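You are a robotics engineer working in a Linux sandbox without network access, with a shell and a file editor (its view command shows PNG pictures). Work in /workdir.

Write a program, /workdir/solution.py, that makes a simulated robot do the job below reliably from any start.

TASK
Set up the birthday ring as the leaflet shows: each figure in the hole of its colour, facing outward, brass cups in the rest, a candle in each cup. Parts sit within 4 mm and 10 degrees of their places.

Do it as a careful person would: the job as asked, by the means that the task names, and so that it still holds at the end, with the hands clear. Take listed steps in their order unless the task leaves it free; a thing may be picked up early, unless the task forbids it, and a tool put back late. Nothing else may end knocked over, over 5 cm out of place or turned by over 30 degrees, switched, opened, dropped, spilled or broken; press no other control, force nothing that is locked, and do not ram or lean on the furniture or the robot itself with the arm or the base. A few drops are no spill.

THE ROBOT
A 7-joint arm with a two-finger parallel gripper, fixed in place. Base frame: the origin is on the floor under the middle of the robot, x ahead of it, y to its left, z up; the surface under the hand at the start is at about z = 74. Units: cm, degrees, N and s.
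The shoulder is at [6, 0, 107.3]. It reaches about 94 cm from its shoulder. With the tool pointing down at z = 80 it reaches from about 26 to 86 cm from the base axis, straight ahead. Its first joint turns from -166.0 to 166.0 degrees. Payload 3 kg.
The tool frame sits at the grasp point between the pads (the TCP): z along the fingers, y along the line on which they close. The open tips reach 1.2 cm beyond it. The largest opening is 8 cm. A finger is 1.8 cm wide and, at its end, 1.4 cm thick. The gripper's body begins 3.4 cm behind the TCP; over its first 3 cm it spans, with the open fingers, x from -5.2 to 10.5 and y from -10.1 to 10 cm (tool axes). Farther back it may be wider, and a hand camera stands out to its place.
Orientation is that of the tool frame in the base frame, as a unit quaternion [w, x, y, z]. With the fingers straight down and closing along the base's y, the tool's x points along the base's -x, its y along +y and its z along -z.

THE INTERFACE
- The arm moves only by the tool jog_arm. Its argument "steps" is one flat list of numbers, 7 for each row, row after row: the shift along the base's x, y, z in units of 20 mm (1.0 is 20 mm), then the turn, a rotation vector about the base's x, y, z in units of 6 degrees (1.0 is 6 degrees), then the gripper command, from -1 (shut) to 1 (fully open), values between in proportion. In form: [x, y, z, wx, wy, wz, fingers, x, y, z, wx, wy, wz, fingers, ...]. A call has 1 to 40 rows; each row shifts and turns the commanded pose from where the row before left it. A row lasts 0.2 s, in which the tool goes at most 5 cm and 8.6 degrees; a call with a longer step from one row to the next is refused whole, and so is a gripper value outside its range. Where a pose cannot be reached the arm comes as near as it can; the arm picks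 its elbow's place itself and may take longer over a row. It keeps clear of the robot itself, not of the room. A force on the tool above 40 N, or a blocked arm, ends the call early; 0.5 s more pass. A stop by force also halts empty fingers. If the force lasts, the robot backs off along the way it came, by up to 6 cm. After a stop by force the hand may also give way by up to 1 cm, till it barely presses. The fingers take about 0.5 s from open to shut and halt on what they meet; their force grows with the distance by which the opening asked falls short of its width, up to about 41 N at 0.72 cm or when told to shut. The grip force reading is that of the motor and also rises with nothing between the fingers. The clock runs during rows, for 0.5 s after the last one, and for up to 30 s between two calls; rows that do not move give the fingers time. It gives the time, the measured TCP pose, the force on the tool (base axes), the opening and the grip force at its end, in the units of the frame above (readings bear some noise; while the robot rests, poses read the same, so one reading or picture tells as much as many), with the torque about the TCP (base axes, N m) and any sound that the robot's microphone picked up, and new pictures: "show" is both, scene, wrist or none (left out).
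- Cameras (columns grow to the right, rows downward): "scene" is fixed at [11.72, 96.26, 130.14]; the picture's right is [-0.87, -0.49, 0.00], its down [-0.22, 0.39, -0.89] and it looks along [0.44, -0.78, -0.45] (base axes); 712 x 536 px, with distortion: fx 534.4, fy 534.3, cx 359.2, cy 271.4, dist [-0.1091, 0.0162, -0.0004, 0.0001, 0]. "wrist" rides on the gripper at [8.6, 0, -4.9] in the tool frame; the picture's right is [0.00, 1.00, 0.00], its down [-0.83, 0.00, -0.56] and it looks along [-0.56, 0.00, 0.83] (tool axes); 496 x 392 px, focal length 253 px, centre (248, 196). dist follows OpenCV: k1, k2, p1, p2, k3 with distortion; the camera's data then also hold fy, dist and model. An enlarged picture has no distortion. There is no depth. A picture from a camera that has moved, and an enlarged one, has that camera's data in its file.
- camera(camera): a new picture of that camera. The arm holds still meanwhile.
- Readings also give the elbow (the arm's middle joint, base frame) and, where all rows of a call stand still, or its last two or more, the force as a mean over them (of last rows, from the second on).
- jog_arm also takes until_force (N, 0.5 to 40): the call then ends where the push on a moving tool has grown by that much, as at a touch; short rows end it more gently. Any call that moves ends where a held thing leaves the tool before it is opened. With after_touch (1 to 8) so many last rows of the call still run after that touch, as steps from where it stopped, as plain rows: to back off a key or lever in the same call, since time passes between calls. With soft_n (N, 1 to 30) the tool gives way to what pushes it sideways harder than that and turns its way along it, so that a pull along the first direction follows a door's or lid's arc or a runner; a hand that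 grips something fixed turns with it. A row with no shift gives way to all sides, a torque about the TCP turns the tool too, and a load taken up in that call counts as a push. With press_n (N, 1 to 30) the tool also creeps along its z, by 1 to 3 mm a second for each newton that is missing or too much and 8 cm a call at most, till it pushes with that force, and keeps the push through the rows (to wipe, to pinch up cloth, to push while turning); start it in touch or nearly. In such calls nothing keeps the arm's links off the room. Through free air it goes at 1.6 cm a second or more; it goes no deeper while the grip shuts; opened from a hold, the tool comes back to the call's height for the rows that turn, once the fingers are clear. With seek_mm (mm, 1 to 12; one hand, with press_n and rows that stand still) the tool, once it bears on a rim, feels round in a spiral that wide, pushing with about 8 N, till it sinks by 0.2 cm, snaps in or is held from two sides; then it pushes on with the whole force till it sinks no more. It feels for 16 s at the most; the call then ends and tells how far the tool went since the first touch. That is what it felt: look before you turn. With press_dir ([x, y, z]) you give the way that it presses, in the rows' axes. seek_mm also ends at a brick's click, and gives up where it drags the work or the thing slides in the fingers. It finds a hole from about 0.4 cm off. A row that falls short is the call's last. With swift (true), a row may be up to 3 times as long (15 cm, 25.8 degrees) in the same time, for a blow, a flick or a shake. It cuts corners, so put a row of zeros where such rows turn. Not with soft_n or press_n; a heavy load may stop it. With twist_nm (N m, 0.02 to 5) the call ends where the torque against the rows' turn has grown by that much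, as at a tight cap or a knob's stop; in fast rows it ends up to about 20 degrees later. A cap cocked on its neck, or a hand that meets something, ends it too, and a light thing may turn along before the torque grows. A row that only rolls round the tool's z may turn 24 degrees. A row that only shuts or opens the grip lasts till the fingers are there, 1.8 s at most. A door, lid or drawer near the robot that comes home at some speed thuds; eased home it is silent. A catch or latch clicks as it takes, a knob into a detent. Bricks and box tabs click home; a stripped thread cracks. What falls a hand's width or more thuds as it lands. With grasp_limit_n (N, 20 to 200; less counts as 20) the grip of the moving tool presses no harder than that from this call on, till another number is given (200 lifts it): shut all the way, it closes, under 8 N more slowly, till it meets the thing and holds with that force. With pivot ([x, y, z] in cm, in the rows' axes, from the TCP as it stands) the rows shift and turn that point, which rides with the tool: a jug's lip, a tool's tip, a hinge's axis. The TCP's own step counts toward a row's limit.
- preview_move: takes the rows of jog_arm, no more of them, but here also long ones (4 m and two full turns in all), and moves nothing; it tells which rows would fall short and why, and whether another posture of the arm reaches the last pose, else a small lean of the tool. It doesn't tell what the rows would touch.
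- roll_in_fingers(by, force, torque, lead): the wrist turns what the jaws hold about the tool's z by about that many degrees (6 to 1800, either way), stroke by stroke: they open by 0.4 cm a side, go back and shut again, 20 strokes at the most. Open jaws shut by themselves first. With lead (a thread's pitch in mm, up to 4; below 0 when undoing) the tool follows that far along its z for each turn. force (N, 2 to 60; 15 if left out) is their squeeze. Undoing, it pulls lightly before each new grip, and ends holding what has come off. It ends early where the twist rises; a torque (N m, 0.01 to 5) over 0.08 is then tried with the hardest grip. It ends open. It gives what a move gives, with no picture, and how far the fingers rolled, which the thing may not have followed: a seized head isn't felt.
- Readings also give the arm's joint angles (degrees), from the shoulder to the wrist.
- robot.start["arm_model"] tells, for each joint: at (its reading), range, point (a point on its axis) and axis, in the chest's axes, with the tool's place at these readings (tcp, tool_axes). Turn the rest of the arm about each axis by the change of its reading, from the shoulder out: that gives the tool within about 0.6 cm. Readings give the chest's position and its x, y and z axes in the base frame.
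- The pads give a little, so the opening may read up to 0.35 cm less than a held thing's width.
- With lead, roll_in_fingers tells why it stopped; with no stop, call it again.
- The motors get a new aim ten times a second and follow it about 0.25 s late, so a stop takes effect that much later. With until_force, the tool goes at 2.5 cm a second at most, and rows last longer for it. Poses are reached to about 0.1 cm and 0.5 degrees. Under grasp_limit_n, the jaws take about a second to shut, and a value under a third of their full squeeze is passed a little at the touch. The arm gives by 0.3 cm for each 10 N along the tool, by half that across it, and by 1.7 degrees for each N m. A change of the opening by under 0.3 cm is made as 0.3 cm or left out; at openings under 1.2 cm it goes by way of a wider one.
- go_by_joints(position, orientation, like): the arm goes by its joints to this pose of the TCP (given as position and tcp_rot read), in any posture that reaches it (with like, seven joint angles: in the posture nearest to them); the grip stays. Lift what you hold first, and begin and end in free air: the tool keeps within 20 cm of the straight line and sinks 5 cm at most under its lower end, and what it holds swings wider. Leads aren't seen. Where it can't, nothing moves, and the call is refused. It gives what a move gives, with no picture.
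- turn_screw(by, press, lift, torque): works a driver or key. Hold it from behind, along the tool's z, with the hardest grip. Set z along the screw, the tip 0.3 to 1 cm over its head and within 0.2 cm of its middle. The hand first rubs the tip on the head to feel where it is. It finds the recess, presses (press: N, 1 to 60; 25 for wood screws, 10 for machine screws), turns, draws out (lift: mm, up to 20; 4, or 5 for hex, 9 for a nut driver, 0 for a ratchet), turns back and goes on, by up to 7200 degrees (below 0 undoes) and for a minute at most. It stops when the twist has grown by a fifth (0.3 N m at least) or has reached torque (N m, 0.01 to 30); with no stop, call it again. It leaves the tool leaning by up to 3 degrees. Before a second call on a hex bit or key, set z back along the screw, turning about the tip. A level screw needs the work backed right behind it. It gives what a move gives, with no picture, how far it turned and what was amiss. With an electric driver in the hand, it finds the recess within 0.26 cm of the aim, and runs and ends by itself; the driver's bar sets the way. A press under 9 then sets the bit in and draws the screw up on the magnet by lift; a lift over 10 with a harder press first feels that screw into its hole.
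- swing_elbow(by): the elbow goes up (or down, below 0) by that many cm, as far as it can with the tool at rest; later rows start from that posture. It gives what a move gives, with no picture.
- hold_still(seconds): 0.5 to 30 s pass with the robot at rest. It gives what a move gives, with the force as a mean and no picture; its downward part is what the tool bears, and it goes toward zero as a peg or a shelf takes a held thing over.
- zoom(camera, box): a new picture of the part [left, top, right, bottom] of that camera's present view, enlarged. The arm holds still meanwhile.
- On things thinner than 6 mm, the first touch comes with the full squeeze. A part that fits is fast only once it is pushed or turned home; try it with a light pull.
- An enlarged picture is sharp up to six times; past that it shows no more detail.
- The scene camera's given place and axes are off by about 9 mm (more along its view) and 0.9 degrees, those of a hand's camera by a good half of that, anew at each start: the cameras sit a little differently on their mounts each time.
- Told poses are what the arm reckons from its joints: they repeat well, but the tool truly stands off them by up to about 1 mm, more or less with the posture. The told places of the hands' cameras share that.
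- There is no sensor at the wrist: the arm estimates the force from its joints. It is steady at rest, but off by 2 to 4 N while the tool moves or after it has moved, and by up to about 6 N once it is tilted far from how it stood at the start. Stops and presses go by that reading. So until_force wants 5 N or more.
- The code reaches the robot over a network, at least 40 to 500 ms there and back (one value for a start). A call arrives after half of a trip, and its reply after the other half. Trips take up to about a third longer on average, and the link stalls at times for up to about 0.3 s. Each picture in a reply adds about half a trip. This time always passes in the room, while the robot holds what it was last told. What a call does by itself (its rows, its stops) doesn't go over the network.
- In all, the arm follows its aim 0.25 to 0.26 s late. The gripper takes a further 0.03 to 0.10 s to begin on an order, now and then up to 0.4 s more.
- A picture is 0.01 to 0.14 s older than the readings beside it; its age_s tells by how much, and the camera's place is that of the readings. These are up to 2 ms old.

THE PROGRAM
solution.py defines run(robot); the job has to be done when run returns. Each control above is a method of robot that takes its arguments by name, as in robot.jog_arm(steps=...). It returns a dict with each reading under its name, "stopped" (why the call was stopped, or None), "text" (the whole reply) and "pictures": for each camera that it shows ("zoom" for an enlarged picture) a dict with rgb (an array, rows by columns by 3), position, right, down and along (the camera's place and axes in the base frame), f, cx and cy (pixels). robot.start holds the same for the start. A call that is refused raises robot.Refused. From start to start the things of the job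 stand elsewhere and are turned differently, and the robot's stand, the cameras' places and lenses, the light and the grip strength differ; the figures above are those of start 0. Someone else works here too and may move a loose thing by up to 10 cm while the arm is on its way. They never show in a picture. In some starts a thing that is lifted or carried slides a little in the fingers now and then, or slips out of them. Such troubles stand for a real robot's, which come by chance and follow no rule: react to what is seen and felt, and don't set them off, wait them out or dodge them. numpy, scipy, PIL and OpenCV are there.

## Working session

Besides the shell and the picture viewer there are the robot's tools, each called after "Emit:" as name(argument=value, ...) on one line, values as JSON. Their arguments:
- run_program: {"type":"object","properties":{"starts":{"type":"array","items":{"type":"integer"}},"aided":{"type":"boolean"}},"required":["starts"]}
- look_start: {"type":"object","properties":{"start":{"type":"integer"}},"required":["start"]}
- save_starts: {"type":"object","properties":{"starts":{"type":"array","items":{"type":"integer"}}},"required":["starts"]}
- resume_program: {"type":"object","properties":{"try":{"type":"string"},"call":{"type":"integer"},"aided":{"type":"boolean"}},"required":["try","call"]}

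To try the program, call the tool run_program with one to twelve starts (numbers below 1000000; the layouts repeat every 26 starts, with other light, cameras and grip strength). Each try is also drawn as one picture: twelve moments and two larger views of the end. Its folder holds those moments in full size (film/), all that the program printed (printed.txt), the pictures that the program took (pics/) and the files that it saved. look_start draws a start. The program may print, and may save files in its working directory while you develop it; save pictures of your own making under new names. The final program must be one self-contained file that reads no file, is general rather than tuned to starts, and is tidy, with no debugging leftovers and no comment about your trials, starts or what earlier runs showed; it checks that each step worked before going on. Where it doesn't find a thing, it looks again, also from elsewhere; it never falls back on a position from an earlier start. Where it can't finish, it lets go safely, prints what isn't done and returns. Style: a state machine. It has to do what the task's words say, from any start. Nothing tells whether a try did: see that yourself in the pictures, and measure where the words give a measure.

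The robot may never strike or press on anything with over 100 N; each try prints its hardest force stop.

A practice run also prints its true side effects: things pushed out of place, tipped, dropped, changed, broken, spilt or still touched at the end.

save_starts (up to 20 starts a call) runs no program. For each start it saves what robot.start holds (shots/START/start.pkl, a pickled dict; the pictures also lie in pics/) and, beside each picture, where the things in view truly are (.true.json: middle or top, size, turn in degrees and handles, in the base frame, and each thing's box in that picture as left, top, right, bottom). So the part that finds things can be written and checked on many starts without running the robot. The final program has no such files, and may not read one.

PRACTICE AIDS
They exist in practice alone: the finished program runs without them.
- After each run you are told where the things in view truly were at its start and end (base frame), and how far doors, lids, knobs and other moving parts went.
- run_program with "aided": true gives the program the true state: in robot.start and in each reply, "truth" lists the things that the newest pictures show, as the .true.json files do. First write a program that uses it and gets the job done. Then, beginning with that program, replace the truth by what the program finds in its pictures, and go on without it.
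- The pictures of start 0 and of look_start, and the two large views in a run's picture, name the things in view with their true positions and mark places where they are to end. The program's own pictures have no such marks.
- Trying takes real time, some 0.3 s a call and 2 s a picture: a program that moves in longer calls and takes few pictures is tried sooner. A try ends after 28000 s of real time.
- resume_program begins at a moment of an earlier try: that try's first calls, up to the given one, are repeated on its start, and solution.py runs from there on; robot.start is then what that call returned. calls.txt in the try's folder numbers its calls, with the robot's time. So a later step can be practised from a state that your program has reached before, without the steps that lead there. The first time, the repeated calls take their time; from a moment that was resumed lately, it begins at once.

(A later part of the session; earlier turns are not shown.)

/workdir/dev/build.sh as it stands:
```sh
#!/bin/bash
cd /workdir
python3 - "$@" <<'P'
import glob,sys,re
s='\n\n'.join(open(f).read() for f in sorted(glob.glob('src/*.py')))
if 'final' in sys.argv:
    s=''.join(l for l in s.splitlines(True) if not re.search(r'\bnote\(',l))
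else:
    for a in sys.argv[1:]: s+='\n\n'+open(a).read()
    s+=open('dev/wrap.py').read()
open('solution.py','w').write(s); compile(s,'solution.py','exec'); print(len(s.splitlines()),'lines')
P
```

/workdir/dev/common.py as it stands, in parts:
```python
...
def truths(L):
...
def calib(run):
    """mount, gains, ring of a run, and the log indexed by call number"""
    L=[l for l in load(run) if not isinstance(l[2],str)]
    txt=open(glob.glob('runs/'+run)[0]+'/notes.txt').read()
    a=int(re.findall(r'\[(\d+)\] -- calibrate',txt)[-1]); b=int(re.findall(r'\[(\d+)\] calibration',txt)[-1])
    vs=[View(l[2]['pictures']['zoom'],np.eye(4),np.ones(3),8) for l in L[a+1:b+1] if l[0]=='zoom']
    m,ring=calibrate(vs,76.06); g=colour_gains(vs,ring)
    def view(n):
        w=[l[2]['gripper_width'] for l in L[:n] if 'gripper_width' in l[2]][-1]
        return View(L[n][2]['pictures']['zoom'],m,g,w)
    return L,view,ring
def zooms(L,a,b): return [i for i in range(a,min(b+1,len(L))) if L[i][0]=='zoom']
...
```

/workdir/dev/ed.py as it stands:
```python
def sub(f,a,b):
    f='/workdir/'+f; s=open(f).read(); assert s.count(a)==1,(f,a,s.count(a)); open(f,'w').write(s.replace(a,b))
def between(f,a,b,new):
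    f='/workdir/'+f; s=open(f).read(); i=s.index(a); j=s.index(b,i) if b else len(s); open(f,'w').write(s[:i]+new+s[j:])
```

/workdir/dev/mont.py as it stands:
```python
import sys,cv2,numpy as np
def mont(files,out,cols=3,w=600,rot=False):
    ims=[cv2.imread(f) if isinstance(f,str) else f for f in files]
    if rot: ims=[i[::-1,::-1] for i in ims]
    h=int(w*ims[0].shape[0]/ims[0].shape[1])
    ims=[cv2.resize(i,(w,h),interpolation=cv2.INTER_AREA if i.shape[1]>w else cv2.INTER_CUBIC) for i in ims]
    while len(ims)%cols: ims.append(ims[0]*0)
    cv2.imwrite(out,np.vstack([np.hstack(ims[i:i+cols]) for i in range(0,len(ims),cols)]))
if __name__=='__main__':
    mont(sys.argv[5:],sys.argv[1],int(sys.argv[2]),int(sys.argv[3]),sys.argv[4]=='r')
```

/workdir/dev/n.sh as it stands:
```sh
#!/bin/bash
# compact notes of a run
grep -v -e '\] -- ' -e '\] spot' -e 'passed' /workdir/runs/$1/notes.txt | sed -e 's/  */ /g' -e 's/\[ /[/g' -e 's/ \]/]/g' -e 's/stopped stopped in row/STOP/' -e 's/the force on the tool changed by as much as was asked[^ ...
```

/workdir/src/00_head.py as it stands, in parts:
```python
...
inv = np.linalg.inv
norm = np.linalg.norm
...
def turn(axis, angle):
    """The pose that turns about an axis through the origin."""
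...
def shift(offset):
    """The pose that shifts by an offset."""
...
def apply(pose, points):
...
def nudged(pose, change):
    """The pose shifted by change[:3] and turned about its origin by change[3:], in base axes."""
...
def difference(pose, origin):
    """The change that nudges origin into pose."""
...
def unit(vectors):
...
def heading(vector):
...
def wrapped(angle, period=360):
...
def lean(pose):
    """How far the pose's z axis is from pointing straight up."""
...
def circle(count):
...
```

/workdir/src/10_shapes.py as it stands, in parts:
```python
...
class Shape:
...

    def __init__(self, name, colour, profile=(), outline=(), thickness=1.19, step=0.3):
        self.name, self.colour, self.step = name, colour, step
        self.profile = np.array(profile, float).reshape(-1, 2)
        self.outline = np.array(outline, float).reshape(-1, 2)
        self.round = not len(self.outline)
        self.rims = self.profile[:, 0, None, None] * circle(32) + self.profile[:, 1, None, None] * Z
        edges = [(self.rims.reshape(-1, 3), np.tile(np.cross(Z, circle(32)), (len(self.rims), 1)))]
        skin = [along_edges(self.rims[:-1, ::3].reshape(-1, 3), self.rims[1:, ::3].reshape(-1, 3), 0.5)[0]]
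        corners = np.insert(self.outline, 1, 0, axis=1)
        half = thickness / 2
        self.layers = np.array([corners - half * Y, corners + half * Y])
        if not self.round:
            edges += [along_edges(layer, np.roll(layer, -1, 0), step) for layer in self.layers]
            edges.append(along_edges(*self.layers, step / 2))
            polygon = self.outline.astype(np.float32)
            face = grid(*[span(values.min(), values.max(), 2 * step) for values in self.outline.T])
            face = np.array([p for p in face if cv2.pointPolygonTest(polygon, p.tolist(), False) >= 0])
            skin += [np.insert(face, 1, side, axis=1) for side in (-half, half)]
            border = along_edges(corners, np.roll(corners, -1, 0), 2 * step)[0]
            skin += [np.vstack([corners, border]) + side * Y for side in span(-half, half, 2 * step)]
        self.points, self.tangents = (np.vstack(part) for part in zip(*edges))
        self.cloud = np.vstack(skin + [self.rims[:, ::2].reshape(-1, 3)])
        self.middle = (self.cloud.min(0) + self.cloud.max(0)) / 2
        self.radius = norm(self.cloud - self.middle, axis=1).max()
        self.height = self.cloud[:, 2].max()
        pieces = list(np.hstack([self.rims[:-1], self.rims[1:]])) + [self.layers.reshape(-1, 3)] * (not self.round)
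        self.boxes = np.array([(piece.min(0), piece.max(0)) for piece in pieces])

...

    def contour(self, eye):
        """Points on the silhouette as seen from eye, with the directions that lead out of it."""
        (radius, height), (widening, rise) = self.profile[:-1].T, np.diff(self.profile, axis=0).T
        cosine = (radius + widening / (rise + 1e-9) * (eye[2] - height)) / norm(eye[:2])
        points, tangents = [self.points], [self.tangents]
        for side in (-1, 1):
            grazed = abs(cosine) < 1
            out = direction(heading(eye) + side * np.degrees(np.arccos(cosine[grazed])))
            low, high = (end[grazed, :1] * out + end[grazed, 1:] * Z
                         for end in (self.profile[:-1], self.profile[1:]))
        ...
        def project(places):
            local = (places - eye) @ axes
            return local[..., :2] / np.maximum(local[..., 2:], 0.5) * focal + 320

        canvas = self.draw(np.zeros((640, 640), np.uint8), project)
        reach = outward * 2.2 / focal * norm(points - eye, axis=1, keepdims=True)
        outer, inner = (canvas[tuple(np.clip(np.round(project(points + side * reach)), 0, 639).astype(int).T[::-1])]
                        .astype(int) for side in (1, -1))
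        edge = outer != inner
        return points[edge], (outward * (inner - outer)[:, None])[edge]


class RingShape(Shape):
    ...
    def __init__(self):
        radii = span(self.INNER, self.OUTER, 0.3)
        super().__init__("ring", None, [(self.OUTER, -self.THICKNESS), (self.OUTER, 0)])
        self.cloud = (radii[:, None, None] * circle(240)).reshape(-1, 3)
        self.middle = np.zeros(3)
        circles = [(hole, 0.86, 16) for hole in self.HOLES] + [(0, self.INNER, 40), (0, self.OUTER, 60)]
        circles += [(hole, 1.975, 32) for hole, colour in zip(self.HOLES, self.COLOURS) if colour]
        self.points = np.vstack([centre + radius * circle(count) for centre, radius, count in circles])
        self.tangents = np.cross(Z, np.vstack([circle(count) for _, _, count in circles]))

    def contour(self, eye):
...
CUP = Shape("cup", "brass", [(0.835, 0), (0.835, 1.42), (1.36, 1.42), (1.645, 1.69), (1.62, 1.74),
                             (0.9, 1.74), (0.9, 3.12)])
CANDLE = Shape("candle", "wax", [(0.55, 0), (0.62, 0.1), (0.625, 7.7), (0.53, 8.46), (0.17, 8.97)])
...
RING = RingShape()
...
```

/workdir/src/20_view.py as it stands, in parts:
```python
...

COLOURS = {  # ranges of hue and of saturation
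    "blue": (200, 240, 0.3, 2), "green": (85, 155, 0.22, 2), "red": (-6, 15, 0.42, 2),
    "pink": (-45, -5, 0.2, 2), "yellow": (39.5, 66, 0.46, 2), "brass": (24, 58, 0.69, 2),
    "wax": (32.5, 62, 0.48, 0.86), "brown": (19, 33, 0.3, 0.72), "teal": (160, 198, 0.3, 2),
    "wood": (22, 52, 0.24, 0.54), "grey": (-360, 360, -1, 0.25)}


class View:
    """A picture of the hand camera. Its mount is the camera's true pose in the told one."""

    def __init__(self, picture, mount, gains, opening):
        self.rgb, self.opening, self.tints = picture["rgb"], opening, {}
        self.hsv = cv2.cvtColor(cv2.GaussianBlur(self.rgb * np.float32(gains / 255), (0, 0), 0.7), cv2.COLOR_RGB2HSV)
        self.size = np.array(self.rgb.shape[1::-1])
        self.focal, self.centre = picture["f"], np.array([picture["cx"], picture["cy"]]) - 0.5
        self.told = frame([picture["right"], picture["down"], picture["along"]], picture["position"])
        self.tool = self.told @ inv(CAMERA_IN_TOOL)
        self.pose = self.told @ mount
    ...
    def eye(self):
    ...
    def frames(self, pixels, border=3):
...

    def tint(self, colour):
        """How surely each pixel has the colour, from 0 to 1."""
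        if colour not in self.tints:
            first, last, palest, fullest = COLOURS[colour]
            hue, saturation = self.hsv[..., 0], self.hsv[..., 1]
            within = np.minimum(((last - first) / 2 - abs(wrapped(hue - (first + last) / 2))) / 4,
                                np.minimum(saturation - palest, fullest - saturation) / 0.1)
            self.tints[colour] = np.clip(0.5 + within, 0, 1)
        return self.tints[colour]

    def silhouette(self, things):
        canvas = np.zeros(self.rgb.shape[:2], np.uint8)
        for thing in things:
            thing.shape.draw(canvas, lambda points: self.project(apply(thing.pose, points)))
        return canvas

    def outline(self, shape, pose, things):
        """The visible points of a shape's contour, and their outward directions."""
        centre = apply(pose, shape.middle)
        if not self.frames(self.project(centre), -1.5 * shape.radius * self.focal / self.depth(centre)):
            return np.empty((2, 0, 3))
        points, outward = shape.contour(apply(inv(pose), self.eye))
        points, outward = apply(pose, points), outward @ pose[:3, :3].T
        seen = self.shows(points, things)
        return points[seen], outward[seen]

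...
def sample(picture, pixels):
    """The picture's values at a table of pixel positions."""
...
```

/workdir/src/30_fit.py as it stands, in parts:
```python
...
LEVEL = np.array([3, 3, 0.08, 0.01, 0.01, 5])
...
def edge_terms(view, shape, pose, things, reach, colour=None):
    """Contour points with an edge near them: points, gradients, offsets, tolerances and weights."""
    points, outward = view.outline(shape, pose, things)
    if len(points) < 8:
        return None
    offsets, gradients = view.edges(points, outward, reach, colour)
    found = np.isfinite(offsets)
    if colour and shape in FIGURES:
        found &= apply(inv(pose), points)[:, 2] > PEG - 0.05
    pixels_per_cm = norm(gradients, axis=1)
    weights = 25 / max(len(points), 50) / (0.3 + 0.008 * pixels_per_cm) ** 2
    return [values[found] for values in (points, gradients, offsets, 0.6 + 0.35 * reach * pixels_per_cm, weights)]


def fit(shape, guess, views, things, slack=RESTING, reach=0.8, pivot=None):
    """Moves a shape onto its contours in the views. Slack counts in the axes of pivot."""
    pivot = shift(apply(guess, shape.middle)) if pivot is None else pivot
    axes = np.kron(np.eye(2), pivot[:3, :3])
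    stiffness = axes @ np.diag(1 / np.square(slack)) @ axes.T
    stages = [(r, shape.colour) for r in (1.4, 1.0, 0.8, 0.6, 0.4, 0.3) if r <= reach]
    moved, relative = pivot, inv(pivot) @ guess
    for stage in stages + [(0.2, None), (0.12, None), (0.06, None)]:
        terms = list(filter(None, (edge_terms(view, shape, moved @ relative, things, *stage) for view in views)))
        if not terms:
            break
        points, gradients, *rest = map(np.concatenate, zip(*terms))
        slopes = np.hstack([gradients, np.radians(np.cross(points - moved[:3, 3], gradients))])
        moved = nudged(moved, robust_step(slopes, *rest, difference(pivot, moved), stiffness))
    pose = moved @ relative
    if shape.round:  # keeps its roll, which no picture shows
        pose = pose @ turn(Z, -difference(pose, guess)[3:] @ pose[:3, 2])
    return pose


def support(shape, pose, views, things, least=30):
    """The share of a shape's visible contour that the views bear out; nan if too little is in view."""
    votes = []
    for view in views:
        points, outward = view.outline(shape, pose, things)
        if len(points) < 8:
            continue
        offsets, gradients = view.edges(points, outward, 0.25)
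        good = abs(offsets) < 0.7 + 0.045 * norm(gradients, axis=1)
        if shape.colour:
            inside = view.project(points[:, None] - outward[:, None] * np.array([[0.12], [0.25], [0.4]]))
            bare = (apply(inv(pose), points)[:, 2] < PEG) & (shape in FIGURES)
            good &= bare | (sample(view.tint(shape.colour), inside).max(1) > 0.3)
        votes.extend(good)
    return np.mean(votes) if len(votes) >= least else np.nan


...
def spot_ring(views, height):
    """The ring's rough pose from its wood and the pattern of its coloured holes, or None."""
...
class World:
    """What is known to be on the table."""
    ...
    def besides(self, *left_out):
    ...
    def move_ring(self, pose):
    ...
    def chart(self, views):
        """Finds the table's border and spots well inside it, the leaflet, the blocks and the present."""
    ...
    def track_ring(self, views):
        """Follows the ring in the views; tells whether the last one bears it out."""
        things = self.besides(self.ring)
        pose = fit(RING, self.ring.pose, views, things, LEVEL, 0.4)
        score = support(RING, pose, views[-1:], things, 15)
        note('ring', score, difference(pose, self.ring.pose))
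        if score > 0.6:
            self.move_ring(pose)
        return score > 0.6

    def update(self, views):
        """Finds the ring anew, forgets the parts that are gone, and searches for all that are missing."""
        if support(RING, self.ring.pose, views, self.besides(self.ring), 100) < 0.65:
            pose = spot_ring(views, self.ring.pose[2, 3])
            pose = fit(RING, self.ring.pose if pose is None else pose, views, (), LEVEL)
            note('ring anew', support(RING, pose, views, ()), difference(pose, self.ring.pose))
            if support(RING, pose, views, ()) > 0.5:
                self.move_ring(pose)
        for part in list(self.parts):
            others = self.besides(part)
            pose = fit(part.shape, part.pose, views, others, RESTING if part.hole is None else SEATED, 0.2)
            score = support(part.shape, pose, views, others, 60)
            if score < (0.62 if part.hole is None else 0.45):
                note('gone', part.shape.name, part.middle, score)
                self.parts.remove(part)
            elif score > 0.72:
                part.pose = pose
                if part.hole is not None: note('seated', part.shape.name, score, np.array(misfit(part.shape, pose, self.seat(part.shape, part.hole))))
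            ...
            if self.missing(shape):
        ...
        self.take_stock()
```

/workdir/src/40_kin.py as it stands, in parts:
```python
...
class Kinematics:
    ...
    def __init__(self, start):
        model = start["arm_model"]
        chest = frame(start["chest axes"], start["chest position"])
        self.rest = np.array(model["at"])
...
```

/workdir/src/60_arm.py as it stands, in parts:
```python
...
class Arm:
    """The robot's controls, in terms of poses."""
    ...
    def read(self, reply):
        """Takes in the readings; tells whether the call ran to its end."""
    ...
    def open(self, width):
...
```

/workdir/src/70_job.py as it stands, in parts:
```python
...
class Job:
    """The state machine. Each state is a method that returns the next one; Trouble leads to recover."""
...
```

View /workdir/tmp/a.png

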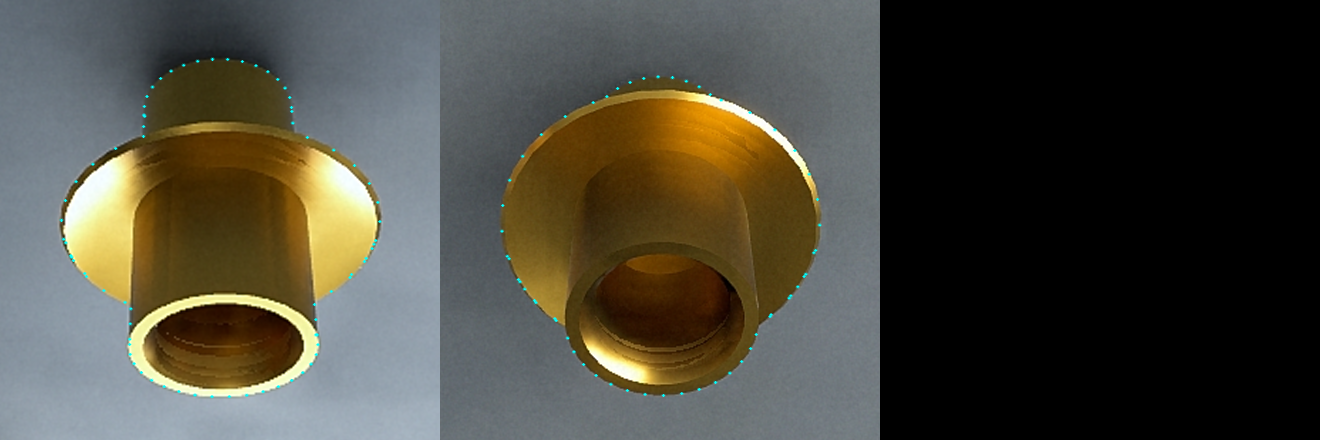

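```bash
cd /workdir && python3 - <<'E'
exec(open('/workdir/dev/ed.py').read())
F='src/30_fit.py'; J='src/70_job.py'; P='src/50_plan.py'; V='src/20_view.py'; S='src/10_shapes.py'
between(V,'COLOURS = {','\n\nclass View','''COLOURS = {  # ranges of hue and of saturation
    "blue": [(200, 240, 0.3, 2)], "green": [(85, 155, 0.22, 2)], "red": [(-6, 15, 0.42, 2)],
    "pink": [(-45, -5, 0.2, 2)], "yellow": [(39.5, 66, 0.46, 2)], "wax": [(32.5, 62, 0.48, 0.86)],
    "brass": [(24, 58, 0.69, 2), (35, 64, 0.53, 2)], "brown": [(19, 33, 0.3, 0.72)],
    "wood": [(22, 52, 0.24, 0.54)], "teal": [(160, 198, 0.3, 2)], "grey": [(-360, 360, -1, 0.25)]}
''')
between(V,'    def tint(','    def silhouette','''    def tint(self, colour, leniency=0):
        """How surely each pixel has the colour, from 0 to 1."""
        if (colour, leniency) not in self.tints:
            hue, saturation = self.hsv[..., 0], self.hsv[..., 1]
            within = [np.minimum(((last - first) / 2 - abs(wrapped(hue - (first + last) / 2))) / 4,
                                 np.minimum(saturation - palest, fullest - saturation) / 0.1)
                      for first, last, palest, fullest in COLOURS[colour]]
            self.tints[colour, leniency] = np.clip(0.5 + leniency + np.max(within, axis=0), 0, 1)
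        return self.tints[colour, leniency]

''')
sub(V,'''    def outline(self, shape, pose, things):
        """The visible points of a shape's contour, and their outward directions."""''','''    def outline(self, shape, pose, things, marks=True):
        """The visible points of a shape's contour (and marks), and their outward directions."""''')
sub(V,"shape.contour(apply(inv(pose), self.eye))","shape.contour(apply(inv(pose), self.eye), marks)")
sub(F,"    points, outward = view.outline(shape, pose, things)\n    if len(points) < 8:\n        return None","    points, outward = view.outline(shape, pose, things, marks=not colour)\n    if len(points) < 8:\n        return None")
sub(F,"sample(view.tint(shape.colour), inside).max(1) > 0.3","sample(view.tint(shape.colour, 1), inside).max(1) > 0.5")
sub(S,"thickness=1.19, step=0.3):","thickness=1.19, step=0.3, mouth=None):")
sub(S,"self.name, self.colour, self.step = name, colour, step","self.name, self.colour, self.step, self.mouth = name, colour, step, mouth")
sub(S,'''    def contour(self, eye):
        """Points on the silhouette as seen from eye, with the directions that lead out of it."""''','''    def contour(self, eye, marks):
        """Points on the silhouette (and on the rim of a mouth) as seen from eye, with outward directions."""''')
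sub(S,'''        return points[edge], (outward * (inner - outer)[:, None])[edge]
''','''        points, outward = points[edge], (outward * (inner - outer)[:, None])[edge]
        if marks and self.mouth and ahead[2] < -0.45:
            rim = np.vstack([radius * circle(18) + self.height * Z for radius in (self.mouth, self.profile[-1, 0])])
            points, outward = np.vstack([points, rim]), np.vstack([outward, unit(np.cross(rim - eye, np.cross(Z, rim)))])
        return points, outward
''')
sub(S,"    def contour(self, eye):\n        return self.points","    def contour(self, eye, marks):\n        return self.points")
sub(S,"(0.9, 1.74), (0.9, 3.12)])","(0.9, 1.74), (0.9, 3.12)], mouth=0.755)")
sub(S,"[(0, self.INNER, 40), (0, self.OUTER, 60)]","[(0, self.INNER, 60), (0, self.OUTER, 90)]")
sub(S,"(hole, 0.86, 16)","(hole, 0.86, 24)")
between(F,'        """Follows the ring in','    def update','''        """Follows the ring in the views, unless one of them shows that it is not there."""
        things = self.besides(self.ring)
        pose = fit(RING, self.ring.pose, views, things, LEVEL, 0.4)
        there = not any(support(RING, pose, [view], things) < 0.5 for view in views)
        note('ring', np.array([support(RING, pose, [view], things) for view in views]), difference(pose, self.ring.pose))
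        if there:
            self.move_ring(pose)
        return there

''')
E
cat > dev/t_surv.py <<'E'
exec(open('dev/common.py').read())
for run in sys.argv[1:]:
    SC={}; PS=[0]
    def note(*a):
        if a[0]=='found': SC[len(SC)]=(a[2],a[-1])
        if a[0]=='  passed': PS.append(a[2])
    L,view,ring=calib(run); txt=open(f'runs/{run}/notes.txt').read()
    a=int(re.findall(r'\[(\d+)\] -- survey',txt)[0]); b=int(re.findall(r'\[(\d+)\] -- choose',txt)[0])
    vs=[view(i) for i in zooms(L,a+1,b)]; T=truths(L[:b]); t0=time.time()
    w=World(ring); w.chart(vs); w.update(vs); print(run,len(w.parts),'%.0fs'%(time.time()-t0),'false %.2f'%max(PS),end=' | ')
    for i,p in enumerate(w.parts):
        e=min([norm(t['centre']-p.middle) for t in T] or [0]); print(p.shape.name[:2],'%.2f%s'%(SC[i][0],'o'*SC[i][1]),'%.1f'%e if T else '','L%.0f'%lean(p.pose) if lean(p.pose)>2 else '',end=';')
    print()
E
python3 dev/t_surv.py 010_start3 010_start23 010_start24
cat > /tmp/a.py <<'E'
exec(open('dev/common.py').read())
ims=[]
for run in ('010_start23','010_start24'):
    L,view,ring=calib(run)
    for i in zooms(L,3,17)[-6:]:
        v=view(i); r=spot_ring([v],76.06); f=fit(RING,ring,[v],(),[3,3,3,3,3,9],.8)
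        print(i,r is not None and difference(r,ring)[[0,1,5]],'%.2f'%support(RING,f,[v],()),difference(f,ring)); ims.append(v.rgb[...,::-1])
mont(ims,'tmp/a.png',6,220)
E
python3 /tmp/a.py
```

```text
010_start3 13 18s false 0.80 | st 0.95 0.1 ;tr 0.98 0.1 ;he 0.97 0.1 ;to 0.98 0.2 ;nu 0.94 0.0 ;ca 0.99 0.2 ;ca 0.98 0.2 ;ca 0.96 0.2 ;ca 0.92 0.2 ;cu 1.00 0.1 ;cu 0.99 0.1 ;cu 0.95 0.1 ;cu 0.91 0.2 ;
010_start23 9 65s false 0.71 | he 0.98 0.2 ;to 0.99 0.2 ;nu 0.84 0.2 ;ca 0.82 0.2 ;ca 0.75 0.2 ;cu 0.82 0.2 ;ca 0.71o 0.2 ;cu 0.73o 0.2 L4;cu 0.73o 0.3 L4;
010_start24 13 19s false 0.86 | st 0.94 0.1 ;tr 0.91 0.1 L96;he 0.98 0.1 ;to 0.96 0.2 ;nu 0.95 0.2 ;ca 0.98 0.2 ;ca 0.98 0.2 ;ca 0.97 0.2 ;ca 0.95 0.2 ;cu 0.99 0.2 ;cu 0.92 0.2 ;cu 0.92 0.2 L64;cu 0.87 0.2 ;
5 [-0.25  0.09  0.14] 0.97 [-0.07 -0.09 -0.01 -0.06 -0.03  0.  ]
8 [0.26 0.09 0.14] 0.98 [ 0.02  0.02  0.03  0.16 -0.03  0.  ]
10 [-0.21  0.05  0.14] 0.95 [-0.01  0.01 -0.01  0.02  0.05  0.  ]
12 [ 0.13 -0.04  0.14] 0.97 [-0.   -0.   -0.01 -0.12  0.14  0.  ]
14 [-0.22 -0.01  0.14] 0.97 [-0.05  0.01 -0.02  0.07 -0.36  0.  ]
16 [0.09 0.27 0.14] 1.00 [ 0.03 -0.06  0.01  0.05 -0.1  -0.  ]
5 [0.07 0.07 0.06] 0.98 [-0.    0.02 -0.02  0.03  0.02  0.  ]
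7 [-0.   -0.03  0.06] 0.94 [ 0.   -0.   -0.01 -0.12  0.    0.  ]
9 [ 0.12 -0.19  0.06] 0.96 [ 0.    0.01 -0.02 -0.17  0.11  0.  ]
12 [-0.13 -0.24  0.06] 0.98 [ 0.01  0.    0.02 -0.02 -0.07  0.  ]
15 [-0.04  0.16  0.06] 0.97 [ 0.01 -0.01  0.01  0.06  0.09  0.  ]
17 [-0.09 -0.18  0.06] 1.00 [-0.01  0.02 -0.03  0.05  0.11  0.  ]
```

View /workdir/tmp/a.png

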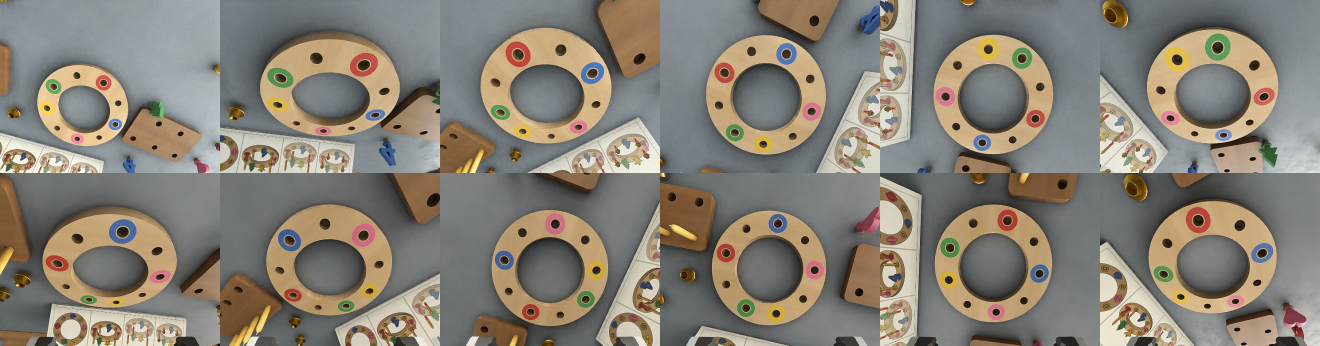

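```bash
cd /workdir && python3 - <<'E'
exec(open('/workdir/dev/ed.py').read())
F='src/30_fit.py'
sub(F,"    if shape.round:  # keeps","    if shape in (CUP, CANDLE):  # keeps")
sub('dev/t_surv.py',"PS=[0]","PS=[(0,)]"); sub('dev/t_surv.py',"PS.append(a[2])","PS.append((round(float(a[2]),2),a[1],str(a[3]),round(a[4])))"); sub('dev/t_surv.py',"'false %.2f'%max(PS)","'z%.2f'%ring[2,3],'false',max(PS)")
E
python3 dev/t_surv.py 010_start3 010_start23 010_start24
```

```text
010_start3 13 18s z76.03 false (0.66, 'cup', '[57.04 55.25 75.49]', 118) | st 0.96 0.1 ;tr 0.97 0.1 ;he 0.96 0.1 ;to 0.98 0.2 ;nu 0.94 0.0 ;ca 1.00 0.2 ;ca 0.97 0.2 ;ca 0.96 0.2 ;ca 0.93 0.2 ;cu 0.99 0.1 ;cu 0.98 0.2 ;cu 0.95 0.1 ;cu 0.92 0.2 ;
010_start23 13 27s z76.17 false (0.69, 'candle', '[71.06 -7.19 79.08]', 0) | st 0.83 0.1 ;tr 0.74 0.2 ;he 1.00 0.1 ;to 0.99 0.2 ;nu 0.88 0.1 ;ca 0.92 0.1 ;ca 0.89 0.2 ;ca 0.86 0.1 ;cu 0.84 0.1 ;cu 0.79 0.3 ;cu 0.77 0.2 ;cu 0.74 0.1 ;ca 0.71o 0.4 L179;
010_start24 13 19s z76.05 false (0.78, 'cup', '[73.87 17.7  75.49]', 118) | st 0.94 0.1 ;tr 0.90 0.2 L96;he 0.97 0.1 ;to 0.95 0.2 ;nu 0.95 0.2 ;ca 0.99 0.2 ;ca 0.98 0.2 ;ca 0.97 0.2 ;ca 0.95 0.2 ;cu 0.99 0.2 ;cu 0.94 0.2 ;cu 0.91 0.2 ;cu 0.90 0.2 L65;
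```

```bash
cd /workdir && cat > /tmp/a.py <<'E'
exec(open('dev/common.py').read())
for run in ('010_start23','010_start24','010_start3'):
    L,view,ring=calib(run); S=[]
    for i in zooms(L,1,38):
        v=view(i); f=fit(RING,ring,[v],(),[3,3,3,3,3,9],.8); s=support(RING,f,[v],())
        if s>.8 and v.frames(v.project(apply(f,RING.HOLES))).all():
            S.append((v,v.project(apply(f,RING.HOLES))))
            if run[-2:]=='23': print(i,difference(f,ring),L[i][2]['pictures']['zoom'].get('age_s'),'%.2f'%(L[i][2]['time']-L[i-1][2]['time']) if 'time' in L[i][2] else '',L[i-1][0],v.tool[:3,3]-L[i-1][2]['position'],np.subtract(L[i-1][2]['position'],L[i-1][1].get('position',0)))
    for n in (10,11,13):
        def res(x):
            x=np.r_[x,np.zeros(13-len(x))]; m=nudged(np.eye(4),x[:6]); R=shift(x[6:9])@turn(Z,x[9]); o=[]
            R=nudged(R,np.r_[0,0,0,x[11:13],0])
            for v,u in S: v.pose=v.told@m; o.append((v.project(apply(R,RING.HOLES))-v.centre)*(1+x[10]/100)+v.centre-u)
            return np.ravel(o)
        b=least_squares(res,np.r_[np.zeros(6),ring[:3,3],heading(ring[:3,0]),0,0,0][:n]); print(run,len(S),b.x,'%.3f'%abs(b.fun).mean())
E
python3 /tmp/a.py
```

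```text
5 [-0.06 -0.05 -0.01  0.01 -0.01 -0.03] 0.119  go_by_joints [ 0.04  0.06 -0.03] [-0.01  0.08  0.  ]
8 [ 0.02  0.01  0.03  0.14 -0.05 -0.05] 0.097  go_by_joints [0.09 0.09 0.01] [-0.03 -0.05  0.01]
10 [-0.01  0.01 -0.01  0.04  0.02  0.04] 0.101  go_by_joints [0.04 0.08 0.02] [-0.03  0.05  0.  ]
12 [-0.    0.   -0.01 -0.08  0.02  0.07] 0.099  go_by_joints [0.01 0.11 0.  ] [-0.01  0.03 -0.03]
14 [-0.05  0.01 -0.02  0.05 -0.24 -0.01] 0.124  go_by_joints [ 0.04  0.11 -0.02] [ 0.   -0.02  0.04]
16 [ 0.04 -0.07  0.01  0.07 -0.08 -0.21] 0.122  go_by_joints [ 0.05 -0.01  0.01] [-0.02  0.05 -0.01]
22 [-0.19 -0.02 -0.02 -0.05  0.    0.09] 0.119  go_by_joints [-0.04  0.06 -0.04] [-0.08  0.03  0.04]
24 [ 0.02  0.01 -0.04 -0.12 -0.01  0.07] 0.101  go_by_joints [ 0.01  0.08 -0.01] [-0.07  0.01  0.03]
010_start23 8 [-0.04 -0.36  0.26  0.11  0.28 -0.42 67.57 21.72 76.15 90.73] 0.336
010_start23 8 [-0.04 -0.36  0.31  0.1   0.29 -0.42 67.57 21.72 76.15 90.73 -0.17] 0.336
010_start23 8 [-0.04 -0.38  0.32  0.07  0.29 -0.42 67.57 21.72 76.15 90.73 -0.2   0.04 -0.07] 0.338
010_start24 8 [  -0.48    0.04   -0.42    0.05    0.19   -0.01   64.02   13.48   76.05 -177.58] 0.084
010_start24 8 [  -0.48    0.04   -0.47    0.05    0.2    -0.01   64.02   13.48   76.05 -177.57    0.16] 0.083
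010_start24 8 [  -0.48    0.06   -0.46    0.09    0.19   -0.     64.02   13.48   76.05 -177.58    0.16   -0.04    0.09] 0.077
010_start3 8 [  -0.13   -0.07    0.29    0.18   -0.24    0.14   52.85   45.86   76.03 -134.  ] 0.079
010_start3 8 [  -0.13   -0.07    0.29    0.18   -0.24    0.14   52.85   45.86   76.03 -134.      0.  ] 0.079
010_start3 8 [  -0.13   -0.06    0.29    0.19   -0.23    0.15   52.85   45.86   76.03 -133.99    0.02   -0.      0.07] 0.073
```

```bash
cd /workdir && for s in 23 24 3; do sed -n '9,13p' runs/010_start$s/calls.txt | tr '\n' ';'; echo; done; cat > dev/x_twice.py <<'E'
_look = Arm.look
def _twice(self, points=None):
    a = _look(self, points); self.read(self.robot.hold_still(seconds=1)); b = _look(self, points)
    g = [np.float32(v.rgb.mean(2)) for v in (a, b)]
    note('twice', np.array(cv2.phaseCorrelate(*g)[0]), difference(b.tool, a.tool))
    return b
Arm.look = _twice
Job.choose = lambda self: None
E
dev/build.sh dev/x_twice.py
```

```text
9 11.1 s go_by_joints;10 11.2 s zoom;11 12.8 s go_by_joints;12 12.9 s zoom;13 17.0 s go_by_joints;
9 11.0 s zoom;10 13.0 s go_by_joints;11 14.9 s go_by_joints;12 15.3 s zoom;13 17.4 s go_by_joints;
9 9.6 s zoom;10 13.8 s go_by_joints;11 13.8 s zoom;12 15.4 s go_by_joints;13 15.5 s zoom;
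1580 lines
```

Emit:
run_program(starts=[23], aided=true)

```text
start 23: the program ran to its end; ended at 73 s after 74 calls; force stops 0; side effects: none; picture: runs/011_start23/film.png
truly, at the start (base frame, cm): birthday ring middle [67.5, 21.6, 75.0], turned -179.0 degrees; wooden number middle [78.7, 42.6, 77.9], turned 98.0 degrees; wooden tree middle [57.5, 38.9, 77.9], turned -7.0 degrees; wooden toadstool middle [60.3, 66.5, 77.2], turned 50.0 degrees; wooden heart middle [68.8, 64.8, 77.3], turned 19.0 degrees; wooden star middle [41.8, 47.4, 77.5], turned 107.0 degrees; brass cup middle [79.3, -8.8, 75.6], turned -75.0 degrees; beeswax candle middle [70.3, -1.4, 79.0], turned -82.0 degrees; brass cup middle [44.6, -8.9, 75.6], turned -161.0 degrees; beeswax candle middle [71.0, -7.1, 79.0], turned -82.0 degrees; brass cup middle [77.0, 4.3, 75.6], turned -138.0 degrees; beeswax candle middle [71.8, -12.9, 79.0], turned -82.0 degrees; brass cup middle [50.2, -2.9, 75.6], turned -50.0 degrees; beeswax candle middle [72.5, -18.6, 79.0], turned -82.0 degrees; candle block middle [67.6, -10.5, 75.0], turned -82.0 degrees
truly, at the end (base frame, cm): birthday ring middle [67.5, 21.6, 75.0], turned -179.0 degrees; wooden number middle [78.7, 42.6, 77.9], turned 98.0 degrees; wooden tree middle [57.5, 38.9, 77.9], turned -7.0 degrees; wooden toadstool middle [60.3, 66.5, 77.2], turned 50.0 degrees; wooden heart middle [68.8, 64.8, 77.3], turned 19.0 degrees; wooden star middle [41.8, 47.4, 77.5], turned 107.0 degrees; brass cup middle [79.3, -8.8, 75.6], turned -75.0 degrees; beeswax candle middle [70.3, -1.4, 79.0], turned -82.0 degrees; brass cup middle [44.6, -8.9, 75.6], turned -161.0 degrees; beeswax candle middle [71.0, -7.1,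 79.0], turned -82.0 degrees; brass cup middle [77.0, 4.3, 75.6], turned -138.0 degrees; beeswax candle middle [71.8, -12.9, 79.0], turned -82.0 degrees; brass cup middle [50.2, -2.9, 75.6], turned -50.0 degrees; beeswax candle middle [72.5, -18.6, 79.0], turned -82.0 degrees
```

```bash
cd /workdir && dev/n.sh 011_start23 | grep -v block | cut -c1-90
```

```text
[5] twice [-0.36 0.58] [-0.03 -0.01 -0.01 0.01 -0.01 0.01]
[9] twice [0.54 0.5] [-0.01 -0.05 0.01 0.04 -0.01 -0.06]
[14] twice [-0.01 -0.26] [-0.03 -0.01 -0.03 -0.01 0.04 0.]
[18] twice [-0.53 -0.11] [-0. -0.01 0.01 0.03 -0.03 0.06]
[22] twice [-0.26 -0.15] [-0. 0.03 0.01 -0.04 -0.07 0.06]
[26] twice [0.06 -0.01] [-0. -0.01 0. 0.01 -0.01 -0.04]
[30] twice [0.13 0.29] [0.01 0.02 0.01 -0.05 0.01 0.05]
[30] calibration 5 [-0.02 -0.25 0.21 0.26 0.22 -0.23 67.54 21.74 76.2 90.55] 0.1 0.31
[34] twice [0.92 -0.03] [0.04 -0.03 -0.01 0.01 -0.01 0.05]
[38] twice [-0.63 -0.03] [-0.13 0.07 -0. -0.02 0.01 0.02]
[42] twice [-0.03 0.04] [-0.08 0.04 0. -0.07 -0.06 0.14]
[46] twice [-0.09 -0.03] [-0.01 0.03 0. -0.02 -0.01 0.02]
[50] twice [-0.01 -0.03] [-0.01 -0.01 0. 0.01 -0.01 -0.]
[54] twice [0.54 0.43] [0. 0.01 0. -0.07 0.03 0.12]
[58] twice [-0.09 -0.01] [0. 0.01 0. -0.01 -0.01 0.01]
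[62] twice [0.5 -0.19] [0. -0.09 0.01 0.06 -0.04 -0.15]
[66] twice [0.08 -0.14] [0.02 -0.05 -0.01 0.08 0.02 -0.08]
[70] twice [0.04 0.43] [0.05 -0.05 -0.01 0.06 0.06 -0.11]
[74] twice [0.28 -0.04] [0.04 -0.01 0. 0.02 0.01 -0.05]
[74] leaflet [86.17 15.11 5.34] 0.23
[74] found star 0.95 [41.84 47.53 77.64] 0.14 106.74 False
[74] found tree 0.95 [57.61 39.02 78.03] 0.11 -7.5 False
[74] found heart 0.98 [68.94 64.89 77.42] 0.27 20.24 False
[74] found toadstool 0.96 [60.45 66.67 77.35] 0.24 49.29 False
[74] found number 0.97 [78.77 42.76 78.06] 0.79 97.4 False
[74] found candle 0.97 [71.08 -7.08 79.14] 0.45 0.0 False
[74] found candle 0.96 [71.88 -12.81 79.07] 0.22 -0.0 False
[74] found candle 0.95 [72.62 -18.56 79.07] 0.25 0.0 False
[74] found candle 0.94 [70.31 -1.31 79.1] 0.16 0.0 False
[74] found cup 0.98 [50.28 -2.75 75.84] 179.56 0.0 False
[74] mouth [1.39 0.67 0.6]
[74] found cup 0.97 [44.69 -8.78 75.85] 179.77 0.0 False
[74] mouth [0.9 0.42]
[74] found cup 0.94 [77.13 4.35 75.83] 179.74 -0.0 False
[74] mouth [0.56 1.35]
[74] found cup 0.87 [79.45 -8.79 75.86] 179.78 0.0 False
[74] mouth [0.46 0.51 0.91]
[74] real 103.34 cpu 21.5
```

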